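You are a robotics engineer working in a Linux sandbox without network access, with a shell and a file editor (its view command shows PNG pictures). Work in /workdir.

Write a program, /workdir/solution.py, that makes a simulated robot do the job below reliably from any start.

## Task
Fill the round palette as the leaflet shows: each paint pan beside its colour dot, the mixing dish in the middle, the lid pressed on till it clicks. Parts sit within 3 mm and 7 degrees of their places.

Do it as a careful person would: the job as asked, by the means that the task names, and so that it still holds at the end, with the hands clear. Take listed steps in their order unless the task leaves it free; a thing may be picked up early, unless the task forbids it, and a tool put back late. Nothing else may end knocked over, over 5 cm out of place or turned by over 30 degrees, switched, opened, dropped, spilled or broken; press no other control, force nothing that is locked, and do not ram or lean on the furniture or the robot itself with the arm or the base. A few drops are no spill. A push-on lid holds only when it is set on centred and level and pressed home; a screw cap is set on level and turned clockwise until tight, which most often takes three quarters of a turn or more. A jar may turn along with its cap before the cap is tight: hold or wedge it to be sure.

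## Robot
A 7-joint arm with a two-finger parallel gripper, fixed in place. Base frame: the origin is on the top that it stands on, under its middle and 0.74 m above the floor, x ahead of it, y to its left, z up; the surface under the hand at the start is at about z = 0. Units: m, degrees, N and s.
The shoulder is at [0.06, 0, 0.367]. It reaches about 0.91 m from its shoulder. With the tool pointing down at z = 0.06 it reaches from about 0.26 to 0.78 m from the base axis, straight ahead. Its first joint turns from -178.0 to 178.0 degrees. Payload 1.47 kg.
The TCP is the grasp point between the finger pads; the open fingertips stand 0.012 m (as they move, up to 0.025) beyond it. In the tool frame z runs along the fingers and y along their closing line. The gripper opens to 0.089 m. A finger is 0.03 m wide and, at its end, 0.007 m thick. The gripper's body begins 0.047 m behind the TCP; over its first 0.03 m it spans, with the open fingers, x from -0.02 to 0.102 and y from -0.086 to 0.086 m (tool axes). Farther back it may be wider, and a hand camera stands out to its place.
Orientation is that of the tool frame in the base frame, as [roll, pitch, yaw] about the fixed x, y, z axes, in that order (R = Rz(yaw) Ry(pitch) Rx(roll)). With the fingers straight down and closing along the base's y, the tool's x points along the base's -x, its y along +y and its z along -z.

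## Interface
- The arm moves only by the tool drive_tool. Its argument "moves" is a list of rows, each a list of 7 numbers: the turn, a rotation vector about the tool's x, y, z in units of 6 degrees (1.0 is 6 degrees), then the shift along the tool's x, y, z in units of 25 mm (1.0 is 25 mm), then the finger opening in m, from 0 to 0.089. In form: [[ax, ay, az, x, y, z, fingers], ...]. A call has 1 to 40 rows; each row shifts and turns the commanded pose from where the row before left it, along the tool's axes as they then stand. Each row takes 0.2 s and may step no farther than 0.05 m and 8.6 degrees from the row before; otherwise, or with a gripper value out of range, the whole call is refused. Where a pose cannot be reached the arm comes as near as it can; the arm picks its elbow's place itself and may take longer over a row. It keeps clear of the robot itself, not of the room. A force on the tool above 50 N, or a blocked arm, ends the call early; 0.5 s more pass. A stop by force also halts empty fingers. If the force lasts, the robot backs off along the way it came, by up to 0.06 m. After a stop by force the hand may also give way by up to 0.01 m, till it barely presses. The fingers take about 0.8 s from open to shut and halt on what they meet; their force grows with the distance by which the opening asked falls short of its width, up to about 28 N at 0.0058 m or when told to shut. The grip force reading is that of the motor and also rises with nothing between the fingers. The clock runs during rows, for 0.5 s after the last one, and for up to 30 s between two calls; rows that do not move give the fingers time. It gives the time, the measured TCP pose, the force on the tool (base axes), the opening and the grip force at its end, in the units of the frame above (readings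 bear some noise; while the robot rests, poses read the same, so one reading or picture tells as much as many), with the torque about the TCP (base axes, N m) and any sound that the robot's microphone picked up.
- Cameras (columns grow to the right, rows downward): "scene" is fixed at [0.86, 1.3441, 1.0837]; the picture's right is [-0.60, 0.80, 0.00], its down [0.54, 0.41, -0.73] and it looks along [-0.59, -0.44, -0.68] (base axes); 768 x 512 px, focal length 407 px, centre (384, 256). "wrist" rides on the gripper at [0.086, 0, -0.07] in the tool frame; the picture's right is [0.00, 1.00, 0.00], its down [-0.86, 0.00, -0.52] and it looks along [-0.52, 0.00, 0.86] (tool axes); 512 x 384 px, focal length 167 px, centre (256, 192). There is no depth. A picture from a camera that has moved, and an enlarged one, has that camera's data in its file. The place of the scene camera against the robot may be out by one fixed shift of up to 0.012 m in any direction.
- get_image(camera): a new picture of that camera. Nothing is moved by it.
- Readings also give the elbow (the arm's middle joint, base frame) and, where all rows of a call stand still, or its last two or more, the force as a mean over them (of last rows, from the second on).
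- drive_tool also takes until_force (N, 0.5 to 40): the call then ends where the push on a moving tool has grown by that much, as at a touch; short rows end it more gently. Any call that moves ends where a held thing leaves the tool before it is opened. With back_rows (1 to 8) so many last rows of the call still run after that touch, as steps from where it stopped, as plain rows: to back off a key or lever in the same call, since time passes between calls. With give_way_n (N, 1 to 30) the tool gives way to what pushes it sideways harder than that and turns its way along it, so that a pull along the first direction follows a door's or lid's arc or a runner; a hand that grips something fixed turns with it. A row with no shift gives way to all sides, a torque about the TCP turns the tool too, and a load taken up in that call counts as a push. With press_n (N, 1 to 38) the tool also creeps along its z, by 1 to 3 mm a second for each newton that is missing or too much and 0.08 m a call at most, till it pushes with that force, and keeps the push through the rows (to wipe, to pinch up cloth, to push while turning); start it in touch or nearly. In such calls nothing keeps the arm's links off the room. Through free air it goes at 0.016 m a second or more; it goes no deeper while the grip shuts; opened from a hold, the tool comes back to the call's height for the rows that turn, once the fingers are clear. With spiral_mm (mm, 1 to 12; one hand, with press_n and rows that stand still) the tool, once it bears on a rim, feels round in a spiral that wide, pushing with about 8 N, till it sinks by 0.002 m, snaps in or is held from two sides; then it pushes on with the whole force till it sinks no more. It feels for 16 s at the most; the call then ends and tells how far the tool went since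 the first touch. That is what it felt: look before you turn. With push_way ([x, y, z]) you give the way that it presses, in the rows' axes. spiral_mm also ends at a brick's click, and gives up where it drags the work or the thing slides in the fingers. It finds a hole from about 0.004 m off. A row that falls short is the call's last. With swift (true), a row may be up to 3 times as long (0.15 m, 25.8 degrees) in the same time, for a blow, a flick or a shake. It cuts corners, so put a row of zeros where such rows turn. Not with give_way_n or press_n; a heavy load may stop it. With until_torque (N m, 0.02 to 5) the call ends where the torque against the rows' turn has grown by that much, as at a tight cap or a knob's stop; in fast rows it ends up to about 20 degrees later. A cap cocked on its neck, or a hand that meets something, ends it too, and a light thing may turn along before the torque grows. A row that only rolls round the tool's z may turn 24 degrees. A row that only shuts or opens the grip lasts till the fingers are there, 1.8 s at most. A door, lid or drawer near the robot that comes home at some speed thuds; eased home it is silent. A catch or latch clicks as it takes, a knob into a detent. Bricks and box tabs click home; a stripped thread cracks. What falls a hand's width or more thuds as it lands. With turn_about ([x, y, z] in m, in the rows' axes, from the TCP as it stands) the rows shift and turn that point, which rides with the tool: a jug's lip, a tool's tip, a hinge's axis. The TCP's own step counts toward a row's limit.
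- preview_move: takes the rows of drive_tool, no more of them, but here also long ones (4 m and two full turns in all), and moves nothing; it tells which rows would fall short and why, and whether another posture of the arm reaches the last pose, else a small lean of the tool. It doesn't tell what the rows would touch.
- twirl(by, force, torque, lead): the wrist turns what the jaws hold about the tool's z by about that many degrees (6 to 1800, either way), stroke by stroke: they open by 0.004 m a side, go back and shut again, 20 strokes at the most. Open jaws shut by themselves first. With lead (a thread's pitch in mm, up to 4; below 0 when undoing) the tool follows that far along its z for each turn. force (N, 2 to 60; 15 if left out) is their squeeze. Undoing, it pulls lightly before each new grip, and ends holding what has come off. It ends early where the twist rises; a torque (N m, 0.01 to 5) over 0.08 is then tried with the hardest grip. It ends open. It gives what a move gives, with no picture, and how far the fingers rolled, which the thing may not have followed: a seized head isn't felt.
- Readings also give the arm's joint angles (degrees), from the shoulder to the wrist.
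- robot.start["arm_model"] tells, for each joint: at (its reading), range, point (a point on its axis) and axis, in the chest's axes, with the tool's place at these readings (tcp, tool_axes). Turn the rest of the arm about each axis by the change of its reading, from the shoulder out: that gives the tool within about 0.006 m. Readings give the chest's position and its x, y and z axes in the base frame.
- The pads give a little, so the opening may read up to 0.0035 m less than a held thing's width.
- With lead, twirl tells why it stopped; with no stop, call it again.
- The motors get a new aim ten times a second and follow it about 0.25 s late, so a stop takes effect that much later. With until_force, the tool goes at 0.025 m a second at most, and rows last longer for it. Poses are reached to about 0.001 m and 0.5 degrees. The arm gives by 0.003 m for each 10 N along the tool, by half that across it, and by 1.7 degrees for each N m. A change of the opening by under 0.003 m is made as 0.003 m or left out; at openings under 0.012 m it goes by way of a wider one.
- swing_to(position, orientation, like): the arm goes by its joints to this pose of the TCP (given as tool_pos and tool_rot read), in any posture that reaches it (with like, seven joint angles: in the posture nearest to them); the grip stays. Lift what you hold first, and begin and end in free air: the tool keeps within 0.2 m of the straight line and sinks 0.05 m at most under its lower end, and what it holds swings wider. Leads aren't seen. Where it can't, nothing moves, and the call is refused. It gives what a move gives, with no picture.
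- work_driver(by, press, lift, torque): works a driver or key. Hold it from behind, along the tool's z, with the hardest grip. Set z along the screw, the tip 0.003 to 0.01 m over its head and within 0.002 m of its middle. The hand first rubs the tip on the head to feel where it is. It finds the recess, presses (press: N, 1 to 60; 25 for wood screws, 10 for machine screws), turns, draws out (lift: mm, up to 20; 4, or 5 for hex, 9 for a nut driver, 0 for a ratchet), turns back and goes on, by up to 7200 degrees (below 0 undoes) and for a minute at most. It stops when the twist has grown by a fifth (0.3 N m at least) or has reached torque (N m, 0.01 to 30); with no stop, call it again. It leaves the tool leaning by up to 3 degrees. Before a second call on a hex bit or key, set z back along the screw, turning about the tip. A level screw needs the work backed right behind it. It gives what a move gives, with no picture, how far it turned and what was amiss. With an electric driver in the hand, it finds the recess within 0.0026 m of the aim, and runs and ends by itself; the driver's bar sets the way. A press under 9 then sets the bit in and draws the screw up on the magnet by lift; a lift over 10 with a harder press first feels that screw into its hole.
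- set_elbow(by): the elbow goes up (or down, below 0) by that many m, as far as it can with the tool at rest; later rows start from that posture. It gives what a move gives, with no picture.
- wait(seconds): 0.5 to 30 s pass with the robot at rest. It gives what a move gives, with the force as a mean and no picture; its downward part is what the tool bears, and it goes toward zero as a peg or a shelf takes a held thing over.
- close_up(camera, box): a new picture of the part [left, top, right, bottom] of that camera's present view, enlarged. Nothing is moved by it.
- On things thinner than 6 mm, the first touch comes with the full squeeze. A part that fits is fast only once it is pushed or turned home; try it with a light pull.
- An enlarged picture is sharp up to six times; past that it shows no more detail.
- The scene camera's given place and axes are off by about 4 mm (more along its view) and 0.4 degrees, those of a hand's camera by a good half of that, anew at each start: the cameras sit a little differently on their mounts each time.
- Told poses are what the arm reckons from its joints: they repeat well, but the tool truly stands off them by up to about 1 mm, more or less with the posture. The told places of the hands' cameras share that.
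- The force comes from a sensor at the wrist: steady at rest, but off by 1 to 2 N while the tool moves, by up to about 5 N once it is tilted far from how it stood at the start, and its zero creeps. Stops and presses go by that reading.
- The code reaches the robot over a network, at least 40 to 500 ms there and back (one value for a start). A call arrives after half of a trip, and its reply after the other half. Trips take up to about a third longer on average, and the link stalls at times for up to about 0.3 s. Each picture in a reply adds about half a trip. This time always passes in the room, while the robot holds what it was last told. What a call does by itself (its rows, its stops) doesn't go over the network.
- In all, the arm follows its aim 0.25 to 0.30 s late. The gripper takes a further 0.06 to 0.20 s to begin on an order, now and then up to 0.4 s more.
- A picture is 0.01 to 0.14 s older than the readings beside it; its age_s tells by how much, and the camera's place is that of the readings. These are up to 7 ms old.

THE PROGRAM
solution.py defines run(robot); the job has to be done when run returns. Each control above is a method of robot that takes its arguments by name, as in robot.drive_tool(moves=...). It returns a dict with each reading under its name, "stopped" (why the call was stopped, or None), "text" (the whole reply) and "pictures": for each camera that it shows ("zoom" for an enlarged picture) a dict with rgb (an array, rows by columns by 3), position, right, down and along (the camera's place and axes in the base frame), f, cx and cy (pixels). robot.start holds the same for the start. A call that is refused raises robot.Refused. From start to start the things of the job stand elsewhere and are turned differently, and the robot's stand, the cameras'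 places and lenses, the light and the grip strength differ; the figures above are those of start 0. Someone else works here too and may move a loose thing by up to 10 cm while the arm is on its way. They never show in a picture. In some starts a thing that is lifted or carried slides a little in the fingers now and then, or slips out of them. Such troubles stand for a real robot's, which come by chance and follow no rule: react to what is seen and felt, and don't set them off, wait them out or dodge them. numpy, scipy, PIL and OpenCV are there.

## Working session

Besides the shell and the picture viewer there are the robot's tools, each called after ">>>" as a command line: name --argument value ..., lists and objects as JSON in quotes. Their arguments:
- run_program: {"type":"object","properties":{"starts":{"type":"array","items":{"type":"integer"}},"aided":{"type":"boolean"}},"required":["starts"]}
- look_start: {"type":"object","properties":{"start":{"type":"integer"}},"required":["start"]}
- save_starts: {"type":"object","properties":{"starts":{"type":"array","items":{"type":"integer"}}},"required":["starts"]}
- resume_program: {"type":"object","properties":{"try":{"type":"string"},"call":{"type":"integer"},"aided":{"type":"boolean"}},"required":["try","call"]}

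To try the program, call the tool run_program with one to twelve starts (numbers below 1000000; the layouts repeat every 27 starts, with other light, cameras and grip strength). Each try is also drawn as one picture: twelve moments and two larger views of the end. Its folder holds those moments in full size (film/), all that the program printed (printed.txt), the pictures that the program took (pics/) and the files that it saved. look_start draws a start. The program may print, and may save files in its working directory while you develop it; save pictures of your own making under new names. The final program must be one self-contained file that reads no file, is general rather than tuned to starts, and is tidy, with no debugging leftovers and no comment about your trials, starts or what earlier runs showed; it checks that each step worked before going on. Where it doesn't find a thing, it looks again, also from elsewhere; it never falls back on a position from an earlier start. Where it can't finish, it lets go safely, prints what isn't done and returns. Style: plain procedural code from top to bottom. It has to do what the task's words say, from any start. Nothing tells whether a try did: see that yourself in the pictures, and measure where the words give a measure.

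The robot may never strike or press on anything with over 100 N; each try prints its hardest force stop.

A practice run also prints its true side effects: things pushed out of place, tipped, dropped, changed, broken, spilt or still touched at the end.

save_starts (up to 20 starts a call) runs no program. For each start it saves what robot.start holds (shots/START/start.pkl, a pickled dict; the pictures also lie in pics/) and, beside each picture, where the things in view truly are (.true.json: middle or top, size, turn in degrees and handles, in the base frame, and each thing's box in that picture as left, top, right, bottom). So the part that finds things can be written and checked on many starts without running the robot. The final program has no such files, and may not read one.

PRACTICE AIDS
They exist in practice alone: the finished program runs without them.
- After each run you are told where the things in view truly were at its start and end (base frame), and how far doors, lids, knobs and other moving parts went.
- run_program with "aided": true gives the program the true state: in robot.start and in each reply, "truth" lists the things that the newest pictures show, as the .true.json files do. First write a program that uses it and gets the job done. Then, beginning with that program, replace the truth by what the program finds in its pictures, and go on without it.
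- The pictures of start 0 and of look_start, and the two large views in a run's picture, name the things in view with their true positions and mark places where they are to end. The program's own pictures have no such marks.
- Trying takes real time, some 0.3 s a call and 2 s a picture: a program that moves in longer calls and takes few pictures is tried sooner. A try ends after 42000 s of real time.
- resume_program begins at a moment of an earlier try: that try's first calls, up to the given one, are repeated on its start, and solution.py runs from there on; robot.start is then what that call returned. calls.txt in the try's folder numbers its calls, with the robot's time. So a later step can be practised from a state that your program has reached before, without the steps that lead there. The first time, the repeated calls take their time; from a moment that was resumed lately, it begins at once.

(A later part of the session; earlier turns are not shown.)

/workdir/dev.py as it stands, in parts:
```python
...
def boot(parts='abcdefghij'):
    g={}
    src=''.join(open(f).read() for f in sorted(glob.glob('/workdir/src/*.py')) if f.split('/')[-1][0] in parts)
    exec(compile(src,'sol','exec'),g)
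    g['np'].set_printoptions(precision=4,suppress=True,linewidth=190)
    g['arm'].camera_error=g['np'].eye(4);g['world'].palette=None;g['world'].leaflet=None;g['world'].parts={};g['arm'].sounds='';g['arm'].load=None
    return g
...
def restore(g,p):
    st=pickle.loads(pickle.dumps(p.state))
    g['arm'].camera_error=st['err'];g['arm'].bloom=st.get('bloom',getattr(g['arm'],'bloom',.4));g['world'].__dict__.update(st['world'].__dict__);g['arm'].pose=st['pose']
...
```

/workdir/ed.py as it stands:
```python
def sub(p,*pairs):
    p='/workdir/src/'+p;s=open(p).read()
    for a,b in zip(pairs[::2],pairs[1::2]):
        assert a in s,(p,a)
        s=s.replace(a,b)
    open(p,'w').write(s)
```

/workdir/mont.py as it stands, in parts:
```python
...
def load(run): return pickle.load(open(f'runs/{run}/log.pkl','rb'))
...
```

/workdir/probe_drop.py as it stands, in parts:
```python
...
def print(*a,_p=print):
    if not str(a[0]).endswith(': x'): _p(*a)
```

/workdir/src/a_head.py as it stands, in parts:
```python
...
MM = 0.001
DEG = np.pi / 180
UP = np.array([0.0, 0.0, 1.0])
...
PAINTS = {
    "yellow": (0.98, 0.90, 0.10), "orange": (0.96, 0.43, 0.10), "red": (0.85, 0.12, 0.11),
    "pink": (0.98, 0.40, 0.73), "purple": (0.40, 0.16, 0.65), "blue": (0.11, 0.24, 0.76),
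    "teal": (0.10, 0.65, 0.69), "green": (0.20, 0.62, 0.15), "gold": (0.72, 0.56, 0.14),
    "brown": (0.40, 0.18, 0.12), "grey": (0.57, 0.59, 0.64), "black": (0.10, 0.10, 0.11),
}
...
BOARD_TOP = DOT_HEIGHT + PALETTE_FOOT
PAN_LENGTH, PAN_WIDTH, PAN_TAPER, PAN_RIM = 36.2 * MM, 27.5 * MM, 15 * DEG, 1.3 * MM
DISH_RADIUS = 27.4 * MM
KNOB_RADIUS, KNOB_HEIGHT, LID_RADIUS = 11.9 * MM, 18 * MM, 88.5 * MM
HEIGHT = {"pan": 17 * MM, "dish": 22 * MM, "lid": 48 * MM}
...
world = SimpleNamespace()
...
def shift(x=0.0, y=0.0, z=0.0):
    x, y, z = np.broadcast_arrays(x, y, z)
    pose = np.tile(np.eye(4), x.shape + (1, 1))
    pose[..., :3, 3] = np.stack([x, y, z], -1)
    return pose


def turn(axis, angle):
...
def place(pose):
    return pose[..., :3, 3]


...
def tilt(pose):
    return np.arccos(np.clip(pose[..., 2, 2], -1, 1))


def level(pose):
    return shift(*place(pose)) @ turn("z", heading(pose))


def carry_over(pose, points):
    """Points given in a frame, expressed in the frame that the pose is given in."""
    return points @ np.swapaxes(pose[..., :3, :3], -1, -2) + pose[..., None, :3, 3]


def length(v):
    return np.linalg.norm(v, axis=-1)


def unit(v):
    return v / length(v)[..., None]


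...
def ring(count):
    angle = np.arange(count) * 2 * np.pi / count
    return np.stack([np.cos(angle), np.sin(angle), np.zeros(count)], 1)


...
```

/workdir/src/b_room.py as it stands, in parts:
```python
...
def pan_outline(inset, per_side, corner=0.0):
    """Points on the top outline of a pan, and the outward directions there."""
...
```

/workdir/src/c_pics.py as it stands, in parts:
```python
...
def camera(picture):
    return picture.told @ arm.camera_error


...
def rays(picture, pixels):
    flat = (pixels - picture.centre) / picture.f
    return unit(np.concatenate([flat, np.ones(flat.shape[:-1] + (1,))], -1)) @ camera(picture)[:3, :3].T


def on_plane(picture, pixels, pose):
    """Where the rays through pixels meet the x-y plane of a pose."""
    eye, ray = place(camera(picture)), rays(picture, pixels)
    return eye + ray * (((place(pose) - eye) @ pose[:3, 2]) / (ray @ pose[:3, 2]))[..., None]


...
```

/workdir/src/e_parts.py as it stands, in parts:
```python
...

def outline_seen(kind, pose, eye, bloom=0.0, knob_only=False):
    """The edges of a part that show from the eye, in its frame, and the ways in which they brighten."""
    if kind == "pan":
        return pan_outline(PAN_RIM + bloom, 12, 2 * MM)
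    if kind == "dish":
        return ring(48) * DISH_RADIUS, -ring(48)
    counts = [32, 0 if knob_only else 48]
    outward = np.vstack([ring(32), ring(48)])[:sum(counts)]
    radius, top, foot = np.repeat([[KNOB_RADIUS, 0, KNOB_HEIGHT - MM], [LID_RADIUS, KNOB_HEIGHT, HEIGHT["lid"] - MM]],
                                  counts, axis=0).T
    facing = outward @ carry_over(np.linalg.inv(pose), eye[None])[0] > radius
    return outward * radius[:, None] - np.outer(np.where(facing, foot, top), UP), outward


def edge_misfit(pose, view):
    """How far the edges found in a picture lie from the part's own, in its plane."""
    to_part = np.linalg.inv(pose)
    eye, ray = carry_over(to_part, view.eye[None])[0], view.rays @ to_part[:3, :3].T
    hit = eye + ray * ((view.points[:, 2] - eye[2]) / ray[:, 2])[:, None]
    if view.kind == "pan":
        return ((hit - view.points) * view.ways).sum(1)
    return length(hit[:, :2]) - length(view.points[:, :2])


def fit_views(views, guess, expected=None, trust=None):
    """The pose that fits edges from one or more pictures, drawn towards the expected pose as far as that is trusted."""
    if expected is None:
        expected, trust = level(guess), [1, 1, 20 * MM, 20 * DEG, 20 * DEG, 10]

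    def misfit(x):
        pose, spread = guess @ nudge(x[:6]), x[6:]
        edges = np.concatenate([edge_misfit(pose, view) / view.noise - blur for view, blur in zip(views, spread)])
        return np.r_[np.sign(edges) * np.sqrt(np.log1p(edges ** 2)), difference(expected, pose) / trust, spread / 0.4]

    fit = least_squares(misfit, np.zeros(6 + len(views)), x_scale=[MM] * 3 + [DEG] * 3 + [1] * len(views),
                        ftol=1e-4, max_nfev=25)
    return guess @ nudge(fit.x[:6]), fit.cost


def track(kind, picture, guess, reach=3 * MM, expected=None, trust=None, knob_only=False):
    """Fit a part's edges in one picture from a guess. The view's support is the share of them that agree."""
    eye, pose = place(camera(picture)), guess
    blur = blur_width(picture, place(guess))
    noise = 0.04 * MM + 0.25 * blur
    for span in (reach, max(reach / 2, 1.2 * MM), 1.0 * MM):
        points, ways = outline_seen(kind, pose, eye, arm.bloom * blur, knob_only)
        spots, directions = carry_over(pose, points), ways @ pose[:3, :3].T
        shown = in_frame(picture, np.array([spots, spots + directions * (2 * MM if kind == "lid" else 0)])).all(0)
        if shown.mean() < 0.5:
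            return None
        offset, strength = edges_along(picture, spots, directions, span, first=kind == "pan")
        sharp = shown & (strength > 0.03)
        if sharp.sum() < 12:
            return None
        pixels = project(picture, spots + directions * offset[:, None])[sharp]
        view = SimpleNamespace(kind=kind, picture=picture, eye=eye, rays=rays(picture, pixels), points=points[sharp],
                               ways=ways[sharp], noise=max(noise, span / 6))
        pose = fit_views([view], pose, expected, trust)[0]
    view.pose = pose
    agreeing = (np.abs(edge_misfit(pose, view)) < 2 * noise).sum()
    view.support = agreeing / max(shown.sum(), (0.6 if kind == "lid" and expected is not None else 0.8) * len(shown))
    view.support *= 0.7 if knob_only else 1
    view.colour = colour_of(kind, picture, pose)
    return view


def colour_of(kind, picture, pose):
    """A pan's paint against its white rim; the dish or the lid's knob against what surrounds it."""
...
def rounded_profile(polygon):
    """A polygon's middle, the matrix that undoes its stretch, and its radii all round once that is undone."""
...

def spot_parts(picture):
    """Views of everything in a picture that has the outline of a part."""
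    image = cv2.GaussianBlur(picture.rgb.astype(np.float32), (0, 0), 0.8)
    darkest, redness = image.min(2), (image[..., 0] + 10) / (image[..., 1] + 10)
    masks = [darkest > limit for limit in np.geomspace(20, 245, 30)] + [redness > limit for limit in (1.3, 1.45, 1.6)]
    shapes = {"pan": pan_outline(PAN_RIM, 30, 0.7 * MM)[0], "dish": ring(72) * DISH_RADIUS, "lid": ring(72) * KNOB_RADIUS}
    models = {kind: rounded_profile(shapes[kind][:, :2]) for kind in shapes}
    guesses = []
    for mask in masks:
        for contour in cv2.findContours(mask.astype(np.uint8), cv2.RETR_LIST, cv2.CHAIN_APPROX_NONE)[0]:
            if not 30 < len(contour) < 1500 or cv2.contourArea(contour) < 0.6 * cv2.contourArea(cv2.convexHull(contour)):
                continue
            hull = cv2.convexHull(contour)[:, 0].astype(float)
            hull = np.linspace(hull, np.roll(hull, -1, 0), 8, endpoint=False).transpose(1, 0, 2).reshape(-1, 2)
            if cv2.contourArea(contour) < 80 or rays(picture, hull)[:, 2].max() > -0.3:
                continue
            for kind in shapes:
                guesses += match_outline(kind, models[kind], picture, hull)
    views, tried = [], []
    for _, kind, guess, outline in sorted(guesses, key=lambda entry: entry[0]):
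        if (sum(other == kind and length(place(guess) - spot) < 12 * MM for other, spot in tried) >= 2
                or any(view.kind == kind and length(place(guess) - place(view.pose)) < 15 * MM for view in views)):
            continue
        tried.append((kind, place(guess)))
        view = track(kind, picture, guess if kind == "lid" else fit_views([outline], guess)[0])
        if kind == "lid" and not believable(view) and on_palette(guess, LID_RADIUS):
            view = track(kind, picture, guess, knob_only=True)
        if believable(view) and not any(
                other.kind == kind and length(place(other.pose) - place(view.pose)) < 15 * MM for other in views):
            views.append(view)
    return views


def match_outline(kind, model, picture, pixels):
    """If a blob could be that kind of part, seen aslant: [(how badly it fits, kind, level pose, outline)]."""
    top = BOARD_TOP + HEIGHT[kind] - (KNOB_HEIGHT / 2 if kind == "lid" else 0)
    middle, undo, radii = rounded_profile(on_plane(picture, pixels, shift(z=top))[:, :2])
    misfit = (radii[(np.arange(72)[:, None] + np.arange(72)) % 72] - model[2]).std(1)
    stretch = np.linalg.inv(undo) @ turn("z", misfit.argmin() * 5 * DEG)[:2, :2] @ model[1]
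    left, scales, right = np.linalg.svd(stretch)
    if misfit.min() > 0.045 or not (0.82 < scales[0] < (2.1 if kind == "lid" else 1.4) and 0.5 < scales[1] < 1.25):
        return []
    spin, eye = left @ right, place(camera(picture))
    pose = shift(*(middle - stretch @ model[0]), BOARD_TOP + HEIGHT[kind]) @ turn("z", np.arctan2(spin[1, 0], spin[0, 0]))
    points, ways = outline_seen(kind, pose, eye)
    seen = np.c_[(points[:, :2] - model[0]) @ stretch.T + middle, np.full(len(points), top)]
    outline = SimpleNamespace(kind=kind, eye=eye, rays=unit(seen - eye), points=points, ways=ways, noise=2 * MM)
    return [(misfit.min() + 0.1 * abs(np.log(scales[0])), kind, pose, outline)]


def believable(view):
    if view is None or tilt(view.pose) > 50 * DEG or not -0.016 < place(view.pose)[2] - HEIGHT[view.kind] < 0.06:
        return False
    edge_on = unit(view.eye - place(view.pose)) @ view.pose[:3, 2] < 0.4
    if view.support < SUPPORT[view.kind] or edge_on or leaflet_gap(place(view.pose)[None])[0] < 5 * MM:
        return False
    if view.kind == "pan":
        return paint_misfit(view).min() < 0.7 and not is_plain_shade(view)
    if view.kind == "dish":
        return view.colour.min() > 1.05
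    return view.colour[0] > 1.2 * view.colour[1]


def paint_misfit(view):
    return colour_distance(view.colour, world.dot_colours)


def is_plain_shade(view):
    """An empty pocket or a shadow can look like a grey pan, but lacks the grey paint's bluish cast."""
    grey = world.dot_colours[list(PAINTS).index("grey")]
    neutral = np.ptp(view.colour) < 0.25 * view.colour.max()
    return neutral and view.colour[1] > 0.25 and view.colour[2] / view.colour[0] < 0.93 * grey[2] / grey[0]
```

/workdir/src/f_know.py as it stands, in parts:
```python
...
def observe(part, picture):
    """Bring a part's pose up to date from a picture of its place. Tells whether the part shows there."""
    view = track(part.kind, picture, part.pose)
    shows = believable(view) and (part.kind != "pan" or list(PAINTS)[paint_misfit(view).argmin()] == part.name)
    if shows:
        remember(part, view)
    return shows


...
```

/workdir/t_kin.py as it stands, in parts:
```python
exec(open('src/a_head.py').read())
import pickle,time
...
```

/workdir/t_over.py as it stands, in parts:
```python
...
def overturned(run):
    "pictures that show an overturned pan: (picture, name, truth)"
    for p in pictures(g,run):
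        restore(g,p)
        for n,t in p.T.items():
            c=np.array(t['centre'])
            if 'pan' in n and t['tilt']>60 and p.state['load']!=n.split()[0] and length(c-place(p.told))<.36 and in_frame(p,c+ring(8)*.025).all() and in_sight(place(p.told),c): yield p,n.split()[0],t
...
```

```bash
cd /workdir && cp -r src src_017 && cat > e1.py <<'E'
from ed import sub
sub('e_parts.py',
'''def outline_seen(kind, pose, eye, bloom=0.0, knob_only=False):
    """The edges of a part that show from the eye, in its frame, and the ways in which they brighten."""
    if kind == "pan":
''','''def middle_of(kind, pose):
    return place(pose @ shift(z=-HEIGHT[kind] / 2))


def facing(pose, eye):
    """How squarely the eye looks on a part's top; below zero, it looks on the underside."""
    return unit(eye - place(pose)) @ pose[:3, 2]


def outline_seen(kind, pose, eye, bloom=0.0, knob_only=False):
    """The edges of a part that show from the eye, in its frame, and the ways in which they brighten."""
    if kind == "pan" and facing(pose, eye) < 0:
        points, outward = pan_outline(PAN_BEVEL - bloom, 12, 2 * MM)
        return points - UP * HEIGHT[kind], -outward
    if kind == "pan":
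''',
'''    facing = outward @ carry_over(np.linalg.inv(pose), eye[None])[0] > radius
    return outward * radius[:, None] - np.outer(np.where(facing, foot, top), UP), outward''',
'''    near_side = outward @ carry_over(np.linalg.inv(pose), eye[None])[0] > radius
    return outward * radius[:, None] - np.outer(np.where(near_side, foot, top), UP), outward''',
'''        expected, trust = level(guess), [1, 1, 20 * MM, 20 * DEG, 20 * DEG, 10]
''','''        expected, trust = guess if overturned(guess) else level(guess), [1, 1, 20 * MM, 20 * DEG, 20 * DEG, 10]
''',
'''    noise = 0.04 * MM + 0.25 * blur
''','''    noise = 0.04 * MM + 0.25 * blur
    painted = kind == "pan" and facing(guess, eye) > 0
''',
'span, first=kind == "pan")','span, first=painted)',
'''    view.pose = pose
    agreeing''','''    view.pose, view.painted = pose, painted
    agreeing''',
'''    view.colour = colour_of(kind, picture, pose)
''','''    view.colour = colour_of(kind, picture, pose if painted or kind != "pan" else pose @ shift(z=-HEIGHT[kind]))
''',
'''def spot_parts(picture):
    """Views of everything in a picture that has the outline of a part."""
''','''def blobs(picture):
    """The outlines, in pixels, of the plump patches that are lighter, darker or redder than what is round them."""
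''',
'''    shapes = {"pan": pan_outline(PAN_RIM, 30, 0.7 * MM)[0], "dish": ring(72) * DISH_RADIUS, "lid": ring(72) * KNOB_RADIUS}
    models = {kind: rounded_profile(shapes[kind][:, :2]) for kind in shapes}
    guesses = []
''','',
'''            if cv2.contourArea(contour) < 80 or rays(picture, hull)[:, 2].max() > -0.3:
                continue
            for kind in shapes:
                guesses += match_outline(kind, models[kind], picture, hull)
    views, tried = [], []
''','''            if cv2.contourArea(contour) >= 80 and rays(picture, hull)[:, 2].max() < -0.3:
                yield hull


def match_profile(model, picture, pixels, height):
    """How unlike a model a blob is on a level plane, but for a stretch; and its middle and that stretch."""
    middle, undo, radii = rounded_profile(on_plane(picture, pixels, shift(z=height))[:, :2])
    misfit = (radii[(np.arange(72)[:, None] + np.arange(72)) % 72] - model[2]).std(1)
    return misfit.min(), middle, np.linalg.inv(undo) @ turn("z", misfit.argmin() * 5 * DEG)[:2, :2] @ model[1]


def spot_parts(picture):
    """Views of everything in a picture that has the outline of an upright part."""
    shapes = {"pan": pan_outline(PAN_RIM, 30, 0.7 * MM)[0], "dish": ring(72) * DISH_RADIUS, "lid": ring(72) * KNOB_RADIUS}
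    models = {kind: rounded_profile(shapes[kind][:, :2]) for kind in shapes}
    guesses = [guess for pixels in blobs(picture) for kind in shapes
               for guess in match_outline(kind, models[kind], picture, pixels)]
    views, tried = [], []
''',
'''        if believable(view) and not any(''','''        if believable(view) and not overturned(view.pose) and not any(''',
'''    middle, undo, radii = rounded_profile(on_plane(picture, pixels, shift(z=top))[:, :2])
    misfit = (radii[(np.arange(72)[:, None] + np.arange(72)) % 72] - model[2]).std(1)
    stretch = np.linalg.inv(undo) @ turn("z", misfit.argmin() * 5 * DEG)[:2, :2] @ model[1]
    left, scales, right = np.linalg.svd(stretch)
    if misfit.min() > 0.045''','''    misfit, middle, stretch = match_profile(model, picture, pixels, top)
    left, scales, right = np.linalg.svd(stretch)
    if misfit > 0.045''',
'''    return [(misfit.min() + 0.1 * abs(np.log(scales[0])), kind, pose, outline)]
''','''    return [(misfit + 0.1 * abs(np.log(scales[0])), kind, pose, outline)]


def spot_overturned(part, picture):
    """Views of what may be this pan on its side, its end or its face, by its paint or its plain underside."""
    eye, height = place(camera(picture)), BOARD_TOP + HEIGHT["pan"]
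    underside = turn("y", np.pi) @ shift(z=HEIGHT["pan"])
    faces = [(rounded_profile(pan_outline(inset, 30, 0.7 * MM)[0][:, :2]), face)
             for inset, face in ((PAN_RIM, np.eye(4)), (PAN_BEVEL, underside))]
    guesses = []
    for pixels in blobs(picture):
        for side, (model, face) in enumerate(faces):
            misfit, middle, stretch = match_profile(model, picture, pixels, height)
            line = np.r_[middle, height] - eye
            across = (np.eye(3) - np.outer(unit(line), unit(line)))[:, :2] @ stretch
            _, scales, right = np.linalg.svd(across)
            spot = eye + line / scales[0]
            if misfit > 0.045 or scales[1] < 0.35 * scales[0] or not -0.015 < spot[2] < 0.075:
                continue
            # A flat shape that is foreshortened may lean towards the eye or away from it.
            for lean in np.array([-1, 1]) * np.sqrt(1 - (scales[1] / scales[0]) ** 2):
                x, y = (across / scales[0] + lean * np.outer(unit(line), right[1])).T
                pose = shift(*spot)
                pose[:3, :3] = np.transpose([x, y, np.cross(x, y)])
                guesses.append((misfit, (side, lean > 0), pose @ shift(*-model[0]) @ face))
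    views, tried = [], []
    for _, sort, guess in sorted(guesses, key=lambda entry: entry[0]):
        if overturned(guess) and sum(other == sort and length(place(guess) - spot) < 12 * MM for other, spot in tried) < 2:
            tried.append((sort, place(guess)))
            view = track("pan", picture, guess)
            if could_be(part, view) and overturned(view.pose):
                views.append(view)
    return sorted(views, key=lambda view: -view.support)
''',
'''    if view is None or tilt(view.pose) > 50 * DEG or not -0.016 < place(view.pose)[2] - HEIGHT[view.kind] < 0.06:
        return False
    edge_on = unit(view.eye - place(view.pose)) @ view.pose[:3, 2] < 0.4
''','''    if view is None or not -0.016 < middle_of(view.kind, view.pose)[2] - HEIGHT[view.kind] / 2 < 0.06:
        return False
    edge_on = abs(facing(view.pose, view.eye)) < 0.4
''',
'''    if view.kind == "pan":
        return paint_misfit(view).min() < 0.7 and not is_plain_shade(view)
''','''    if view.painted:
        return paint_misfit(view).min() < 0.7 and not is_plain_shade(view)
    if view.kind == "pan":
        return view.colour.min() > 0.93
''',
'''def paint_misfit(view):''','''def could_be(part, view):
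    return believable(view) and (not view.painted or list(PAINTS)[paint_misfit(view).argmin()] == part.name)


def paint_misfit(view):''')
sub('a_head.py','''PAN_LENGTH, PAN_WIDTH, PAN_TAPER, PAN_RIM = 36.2 * MM, 27.5 * MM, 15 * DEG, 1.3 * MM
''','''PAN_LENGTH, PAN_WIDTH, PAN_TAPER = 36.2 * MM, 27.5 * MM, 15 * DEG
PAN_RIM, PAN_BEVEL = 1.3 * MM, 0.3 * MM
''','''def level(pose):''','''def overturned(pose):
    return tilt(pose) > 50 * DEG


def level(pose):''')
sub('f_know.py','''    shows = believable(view) and (part.kind != "pan" or list(PAINTS)[paint_misfit(view).argmin()] == part.name)
''','''    shows = could_be(part, view)
''')
E
python3 e1.py && cat > t_ov2.py <<'E'
from dev import *
g=boot();globals().update(g)
K=pickle.load(open('over.pkl','rb'))
a,b=int(sys.argv[1]),int(sys.argv[2])
t0=time.time();n=0
for j,(run,p,name,t) in enumerate(K):
    if j%b!=a: continue
    restore(g,p);n+=1
    c=np.array(t['centre']);V=spot_overturned(world.parts[name],p)
    over=[np.array(u['centre']) for u in p.T.values() if u['tilt']>60]
    s=''
    for v in V:
        m=middle_of('pan',v.pose);e=m-c
        d=unit(c-v.eye);side=length(e-d*(e@d))
        if side<.012: s+=f" [{'P' if v.painted else 'U'} {v.support:.2f} t{tilt(v.pose)/DEG:.0f} {side*1000:.1f} {e@d*1000:.0f}]"
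        elif not any(length(np.cross(m-o,unit(o-v.eye)))<.012 for o in over): s+=f" GHOST({'P' if v.painted else 'U'} {v.support:.2f} t{tilt(v.pose)/DEG:.0f} z{m[2]*1000:.0f} r{length((m-place(world.palette))[:2])*1000:.0f})"
    print(f"{j:3d}",run[-2:],p.i,name,t['tilt'],f"sl{np.degrees(np.arccos(unit(place(p.told)-c)[2])):.0f} px{length(place(p.told)-c)/p.f*1000:.2f}",s)
print('per pic',(time.time()-t0)/n)
E
(OMP_NUM_THREADS=1 python3 t_ov2.py 0 4 > o0.txt & OMP_NUM_THREADS=1 python3 t_ov2.py 2 4 > o1.txt; wait); sort -n o0.txt o1.txt | cut -c1-200
```

```text
  0 34 260 blue 90 sl26 px0.80  GHOST(U 0.88 t138 z31 r56) GHOST(U 0.88 t138 z31 r56)
  2 34 268 blue 90 sl34 px0.80 Traceback (most recent call last):
  File "/workdir/t_ov2.py", line 10, in <module>
    over=[np.array(u['centre']) for u in p.T.values() if u['tilt']>60]
                                                         ~^^^^^^^^
KeyError: 'tilt'
Traceback (most recent call last):
  File "/workdir/t_ov2.py", line 10, in <module>
    over=[np.array(u['centre']) for u in p.T.values() if u['tilt']>60]
                                                         ~^^^^^^^^
KeyError: 'tilt'
```

```bash
cd /workdir && sed -i "s/if u\['tilt'\]>60\]/if u.get('tilt',0)>60]/" t_ov2.py && (OMP_NUM_THREADS=1 python3 t_ov2.py 0 4 > o0.txt & OMP_NUM_THREADS=1 python3 t_ov2.py 2 4 > o1.txt; wait); sort -n o0.txt o1.txt | cut -c1-170
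```

```text
  0 34 260 blue 90 sl26 px0.80  GHOST(U 0.88 t138 z31 r56) GHOST(U 0.88 t138 z31 r56)
per pic 2.3813281812165914
per pic 2.6925170463428163
  2 34 268 blue 90 sl34 px0.80 
  4 34 360 blue 90 sl20 px0.96 
  6 34 364 blue 90 sl32 px1.18 
  8 34 469 blue 90 sl49 px1.54 
 10 34 535 blue 90 sl24 px0.80  GHOST(U 0.85 t132 z40 r58) GHOST(U 0.85 t132 z40 r58)
 12 41 153 red 180 sl27 px0.83  [U 1.00 t132 5.8 5] [U 1.00 t179 1.8 0] [U 1.00 t132 5.8 5] [U 1.00 t179 1.8 0] [U 1.00 t132 5.8 5] [U 1.00 t179 1.7 0]
 14 41 157 red 180 sl8 px0.83  [U 0.94 t176 1.3 0] [U 0.94 t177 1.3 0] [U 0.94 t177 1.3 0] [U 0.94 t177 1.3 0] GHOST(U 0.88 t161 z23 r57) GHOST(U 0.88 t166 z7 r59) GHOST(
 16 41 162 red 180 sl15 px1.03  [U 1.00 t178 1.7 1] [U 1.00 t178 1.7 1] [U 1.00 t178 1.7 1] [U 0.98 t153 4.7 1] [U 0.98 t152 4.7 1] [U 0.98 t152 4.7 1]
 18 41 179 red 180 sl26 px1.11  [U 1.00 t179 2.4 -3] [U 1.00 t124 5.8 -13] [U 1.00 t179 2.3 -3] [U 1.00 t124 5.8 -13] [U 1.00 t179 2.3 -2] [U 1.00 t124 5.8 -13] [U 1.00 t
 20 41 251 red 180 sl32 px0.98  [U 1.00 t180 1.9 -1] [U 1.00 t180 1.9 -1] [U 1.00 t180 1.9 -1] [U 1.00 t180 1.9 -1] [U 0.96 t113 6.8 -10] [U 0.96 t113 6.8 -10] [U 0.96 t1
 22 41 500 red 180 sl16 px1.44  [U 1.00 t151 2.7 5] [U 1.00 t179 1.1 -1] [U 1.00 t151 2.7 5] [U 1.00 t179 1.1 -1] [U 1.00 t151 2.7 5] [U 1.00 t179 1.1 -1] [U 1.00 t151 2.
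 24 41 505 blue 180 sl26 px0.91  [U 1.00 t179 1.2 -1] [U 1.00 t179 1.2 -1] [U 1.00 t179 1.2 -1] [U 1.00 t179 1.2 -0] [U 0.94 t123 6.9 -4] [U 0.94 t123 6.9 -4] [U 0.94 t12
 26 41 511 blue 180 sl45 px0.97  [U 1.00 t180 1.4 -1] [U 1.00 t180 1.4 -1] [U 1.00 t180 1.4 -1] [U 1.00 t180 1.4 -1] GHOST(U 0.89 t86 z13 r224) GHOST(U 0.87 t82 z28 r211)
 28 41 516 blue 180 sl20 px0.95  [U 1.00 t180 1.5 -0] [U 1.00 t142 5.6 5] [U 1.00 t180 1.5 0] [U 1.00 t142 5.6 5] [U 1.00 t180 1.5 -0] [U 1.00 t142 5.6 4] [U 1.00 t180 1.
 30 41 591 blue 180 sl24 px1.00  [U 1.00 t179 1.6 1] [U 1.00 t136 5.6 4] [U 1.00 t179 1.6 0] [U 1.00 t136 5.5 3] [U 1.00 t179 1.6 0] [U 1.00 t136 5.5 3] [U 1.00 t179 1.6 
 32 41 650 blue 180 sl21 px1.08  [U 1.00 t180 1.6 0] [U 1.00 t135 5.7 -1] [U 1.00 t180 1.6 0] [U 1.00 t135 5.7 -1] [U 1.00 t180 1.6 -0] [U 1.00 t135 5.7 -1] [U 1.00 t180 
 34 41 781 green 90 sl30 px0.86 
 36 41 786 green 90 sl35 px0.82 
 38 41 791 green 90 sl16 px1.02 
 40 41 858 blue 180 sl30 px1.15  [U 1.00 t122 6.4 -3] [U 1.00 t179 1.8 0] [U 1.00 t122 6.4 -2] [U 1.00 t179 1.8 1] [U 1.00 t122 6.4 -3] [U 1.00 t179 1.8 0] [U 1.00 t122 6
 42 41 919 green 90 sl27 px0.93 
 44 41 1183 green 90 sl19 px1.04 
 46 41 1272 green 90 sl38 px1.04 
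 48 30 96 orange 90 sl23 px0.77 
 50 30 100 orange 90 sl28 px0.74 
 52 30 146 orange 90 sl14 px0.91 
 54 30 440 orange 90 sl17 px0.74 
 56 30 483 orange 90 sl53 px1.56 
 58 30 605 green 180 sl18 px0.86  [U 1.00 t179 0.1 2] [U 1.00 t179 0.1 2] [U 1.00 t179 0.1 2] [U 0.96 t140 5.2 1] [U 0.96 t140 5.2 1] [U 0.96 t140 5.2 2]
 60 30 607 green 180 sl38 px0.86  [U 1.00 t179 0.8 2] [U 1.00 t179 0.8 2] [U 1.00 t179 0.8 2] [U 0.90 t105 8.8 4] [U 0.90 t105 8.8 4] [U 0.90 t105 8.8 4]
 62 30 609 orange 90 sl23 px0.85 
 64 30 611 orange 90 sl13 px0.67 
 66 30 614 orange 90 sl16 px1.01 
 68 30 716 orange 90 sl14 px0.90 
 70 30 757 orange 90 sl41 px1.08 
 72 30 891 orange 90 sl62 px0.92  GHOST(U 0.88 t55 z32 r124) GHOST(U 0.85 t54 z33 r122) GHOST(U 0.85 t54 z33 r122)
 74 30 897 orange 90 sl52 px0.80  GHOST(U 0.85 t74 z31 r123) GHOST(U 0.85 t74 z31 r124)
 76 30 920 green 180 sl26 px0.76  [U 1.00 t179 1.0 -0] [U 1.00 t179 1.0 -1] [U 1.00 t179 1.0 -1] [U 1.00 t179 1.0 -1] [U 1.00 t179 0.9 0] [U 0.88 t122 6.3 -3] [U 0.83 t12
 78 30 923 brown 180 sl34 px0.98  [U 0.98 t180 1.9 1] [U 0.98 t180 1.9 0] [U 0.98 t180 1.9 -0] [U 0.98 t179 1.9 2] [U 0.98 t179 1.9 1] [U 0.94 t113 8.4 1] [U 0.94 t113 8.
 80 30 925 brown 180 sl32 px0.80  [U 1.00 t179 1.4 2] [U 1.00 t179 1.4 3] [U 1.00 t179 1.4 3] [U 0.90 t118 8.9 6] [U 0.88 t118 8.9 6] [U 0.85 t118 8.9 5]
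 82 30 928 brown 180 sl20 px1.07  [U 1.00 t179 2.4 1] [U 1.00 t136 5.6 -4] [U 1.00 t179 2.4 2] [U 1.00 t136 5.6 -4] [U 1.00 t179 2.5 1] [U 1.00 t136 5.6 -5] [U 1.00 t179 
 84 30 938 brown 180 sl26 px1.11  [U 1.00 t179 1.3 3] [U 1.00 t179 1.3 2] [U 1.00 t179 1.3 2] [U 1.00 t179 1.3 1] [U 1.00 t179 1.3 3] [U 1.00 t179 1.3 1] [U 1.00 t179 1.3
 86 30 1027 brown 180 sl8 px0.92  [U 1.00 t170 2.0 -0] [U 1.00 t175 0.7 2] [U 1.00 t170 2.0 0] [U 1.00 t169 2.0 -0] [U 1.00 t175 0.7 2] [U 1.00 t170 2.0 0] [U 1.00 t175 0
 88 30 1040 brown 180 sl3 px0.74  [U 1.00 t169 1.8 4] [U 1.00 t169 1.8 4] [U 1.00 t169 1.8 4] [U 1.00 t169 1.8 4] [U 1.00 t168 1.9 4] [U 1.00 t169 1.8 4] [U 1.00 t169 1.8
 90 30 1211 brown 180 sl24 px1.11  [U 1.00 t136 6.5 8] [U 1.00 t180 1.8 4] [U 1.00 t136 6.5 9] [U 1.00 t180 1.8 4] [U 1.00 t136 6.5 8] [U 1.00 t180 1.8 3] [U 1.00 t136 6.
 92 30 1332 brown 180 sl27 px0.95  [U 1.00 t180 0.4 2] [U 1.00 t180 0.4 2] [U 1.00 t180 0.4 2] [U 1.00 t180 0.4 3] [U 1.00 t180 0.4 2] [U 0.96 t121 7.8 1] [U 0.94 t122 7.
 94 28 62 yellow 90 sl26 px0.75 
 96 28 68 yellow 90 sl24 px0.68 
 98 28 98 yellow 90 sl30 px0.98 
100 28 166 yellow 90 sl29 px0.95 
102 28 192 yellow 90 sl13 px0.72 
104 28 362 yellow 90 sl9 px0.81 
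106 28 366 pink 180 sl36 px0.78  [U 1.00 t180 0.8 -2] [U 1.00 t180 0.8 -1] [U 1.00 t180 0.8 -2] [U 1.00 t180 0.8 -2] [U 0.92 t101 9.9 -3] [U 0.85 t104 8.5 -10] [U 0.83 t1
108 28 375 pink 180 sl19 px0.94  [U 1.00 t146 3.9 2] [U 1.00 t179 0.5 1] [U 1.00 t146 3.9 2] [U 1.00 t179 0.5 1] [U 1.00 t146 3.9 2] [U 1.00 t179 0.5 1] [U 1.00 t146 3.9 
110 28 463 pink 180 sl17 px0.88  [U 1.00 t179 0.5 1] [U 1.00 t179 0.5 1] [U 1.00 t179 0.5 1] [U 0.96 t140 4.6 -3] [U 0.96 t140 4.6 -3] [U 0.94 t140 4.6 -3]
112 28 586 pink 180 sl39 px1.77  [U 1.00 t100 9.1 -3] [U 1.00 t179 0.5 4] [U 1.00 t100 9.1 -3] [U 1.00 t179 0.6 3] [U 1.00 t100 9.1 -4] [U 1.00 t179 0.6 3] [U 1.00 t100 9
114 28 678 pink 180 sl38 px1.60  [U 1.00 t104 8.5 5] [U 1.00 t179 0.8 5] [U 1.00 t104 8.5 4] [U 1.00 t179 0.8 5] [U 1.00 t104 8.5 4] [U 1.00 t179 0.8 5] [U 1.00 t104 8.5 
116 28 683 green 180 sl39 px0.80 
118 28 688 green 180 sl24 px0.69 
120 28 698 pink 180 sl20 px0.95  [U 1.00 t179 0.6 1] [U 1.00 t141 5.6 0] [U 1.00 t179 0.6 1] [U 1.00 t141 5.6 0] [U 1.00 t179 0.6 1] [U 1.00 t141 5.6 0] [U 1.00 t179 0.5 
122 28 704 pink 180 sl23 px1.08  [U 1.00 t180 1.0 0] [U 1.00 t131 5.4 0] [U 1.00 t180 1.0 0] [U 1.00 t131 5.5 1] [U 1.00 t180 1.0 0] [U 1.00 t131 5.4 0] [U 1.00 t180 1.0 
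124 28 793 yellow 90 sl35 px1.01 
126 28 793 green 180 sl37 px0.98 
128 28 800 pink 180 sl28 px0.95  [U 1.00 t128 5.8 6] [U 1.00 t180 0.8 1] [U 1.00 t128 5.8 6] [U 1.00 t180 0.8 1] [U 1.00 t128 5.8 6] [U 1.00 t180 0.8 1] [U 1.00 t128 5.8 
130 28 905 yellow 90 sl31 px1.31 
132 28 909 green 180 sl22 px0.82 
134 28 925 green 180 sl7 px0.51  GHOST(U 0.92 t156 z27 r56)
136 28 945 pink 180 sl21 px1.09  [U 0.90 t175 0.2 5] [U 0.90 t138 4.3 0]
138 28 948 pink 180 sl24 px0.81  [U 0.92 t180 0.6 1] [U 0.92 t180 0.6 1] [U 0.92 t180 0.6 1] [U 0.90 t135 5.2 5] [U 0.90 t134 5.2 5] [U 0.88 t135 5.2 5]
140 28 950 yellow 90 sl27 px0.90 
142 28 952 yellow 90 sl17 px0.84 
144 28 956 pink 180 sl36 px0.46  [U 0.92 t175 0.2 1]
146 28 1408 yellow 90 sl49 px1.52 
148 28 1451 green 180 sl43 px0.67 
150 28 1527 green 180 sl30 px0.67  [U 0.94 t175 0.7 4] [U 0.85 t107 9.1 -2]
152 28 1603 green 180 sl53 px0.89 
154 28 1683 pink 180 sl25 px0.48  [U 0.98 t179 0.1 1] [U 0.98 t179 0.1 1] [U 0.90 t136 5.6 4] [U 0.90 t136 5.6 4]
156 28 1812 green 180 sl26 px0.56  [U 0.98 t179 0.5 11] [U 0.81 t119 8.1 3]
158 28 1818 green 180 sl32 px0.68 
160 28 1822 pink 180 sl14 px0.70  [U 1.00 t179 0.2 2] [U 1.00 t179 0.2 1] [U 0.96 t148 3.7 -3] [U 0.94 t148 3.7 -3]
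162 28 1826 pink 180 sl12 px0.63  [U 0.98 t179 0.2 1] [U 0.98 t179 0.2 1] [U 0.98 t179 0.2 1] [U 0.98 t179 0.2 1] [U 0.98 t179 0.2 1] [U 0.98 t179 0.2 1]
164 28 1831 pink 180 sl14 px0.92  [U 1.00 t179 0.5 -1] [U 1.00 t179 0.5 -1] [U 1.00 t179 0.5 -1] [U 1.00 t179 0.5 -1] [U 0.96 t150 4.2 -0] [U 0.96 t150 4.2 0] [U 0.96 t15
166 28 1891 green 180 sl29 px0.80  [U 0.96 t180 0.1 2] [U 0.94 t108 9.9 -5]
168 28 1914 green 180 sl40 px1.02  [U 0.98 t178 0.4 3] [U 0.96 t104 9.4 9]
170 28 2017 green 180 sl39 px0.80 
172 28 2024 green 180 sl22 px1.03 
174 28 2664 green 180 sl33 px0.81  [U 0.92 t179 0.6 2] [U 0.83 t104 10.5 -3]
176 28 2711 green 180 sl43 px0.71 
178 28 2836 green 180 sl22 px0.62  [U 0.88 t179 0.3 2] [U 0.83 t123 7.4 -3]
180 28 2959 green 180 sl52 px0.89  [U 0.96 t177 1.3 16] GHOST(U 0.83 t75 z27 r62)
182 28 3079 green 180 sl44 px0.71  [U 0.91 t177 0.3 1]
184 28 3081 green 180 sl44 px0.41 
186 28 3134 green 180 sl44 px0.71  [U 0.98 t177 0.2 2] [U 0.80 t85 11.7 1]
188 28 3298 green 180 sl31 px0.65 
190 28 3414 green 180 sl27 px0.61  [U 0.94 t179 0.5 2]
192 28 3420 green 180 sl44 px0.72 
194 28 3422 green 180 sl29 px0.78 
196 28 3429 yellow 90 sl25 px0.74 
198 28 3434 yellow 90 sl3 px0.89 
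200 28 3464 green 180 sl38 px1.21  [U 0.98 t100 10.4 4] [U 0.92 t178 0.6 1]
202 28 3525 green 180 sl39 px1.01  [U 0.98 t179 0.5 1] [U 0.92 t106 10.0 11]
204 28 3538 green 180 sl29 px0.67  [U 0.92 t178 0.4 1] [U 0.81 t125 7.2 5]
206 28 3619 green 180 sl24 px0.83  [U 0.96 t178 0.6 2] [U 0.88 t131 6.4 2]
208 28 3621 green 180 sl19 px0.66  [U 0.88 t180 1.0 2] [U 0.81 t136 5.4 4]
210 28 3625 yellow 90 sl24 px0.73 
212 28 3656 yellow 90 sl16 px0.72 
214 28 4389 green 180 sl44 px0.71  [U 0.95 t176 0.7 2] GHOST(U 0.82 t86 z40 r83)
216 28 4642 green 180 sl21 px0.54  [U 0.94 t179 0.4 0] [U 0.81 t137 4.9 4]
218 28 4718 green 180 sl18 px0.61  [U 0.90 t178 0.8 2] [U 0.81 t143 4.7 -2]
220 28 4794 green 180 sl37 px0.57 
222 28 4832 green 180 sl23 px0.56  [U 0.94 t179 0.1 2] [U 0.92 t179 0.1 2] [U 0.90 t128 6.4 -5] [U 0.81 t121 7.9 -5]
224 28 4909 pink 180 sl25 px1.43  [U 1.00 t179 0.3 3] [U 1.00 t133 6.1 7] [U 1.00 t179 0.3 3] [U 1.00 t133 6.1 7] [U 1.00 t179 0.3 3] [U 1.00 t179 0.3 4] [U 1.00 t133 6.1
226 28 4915 green 180 sl36 px0.64 
```

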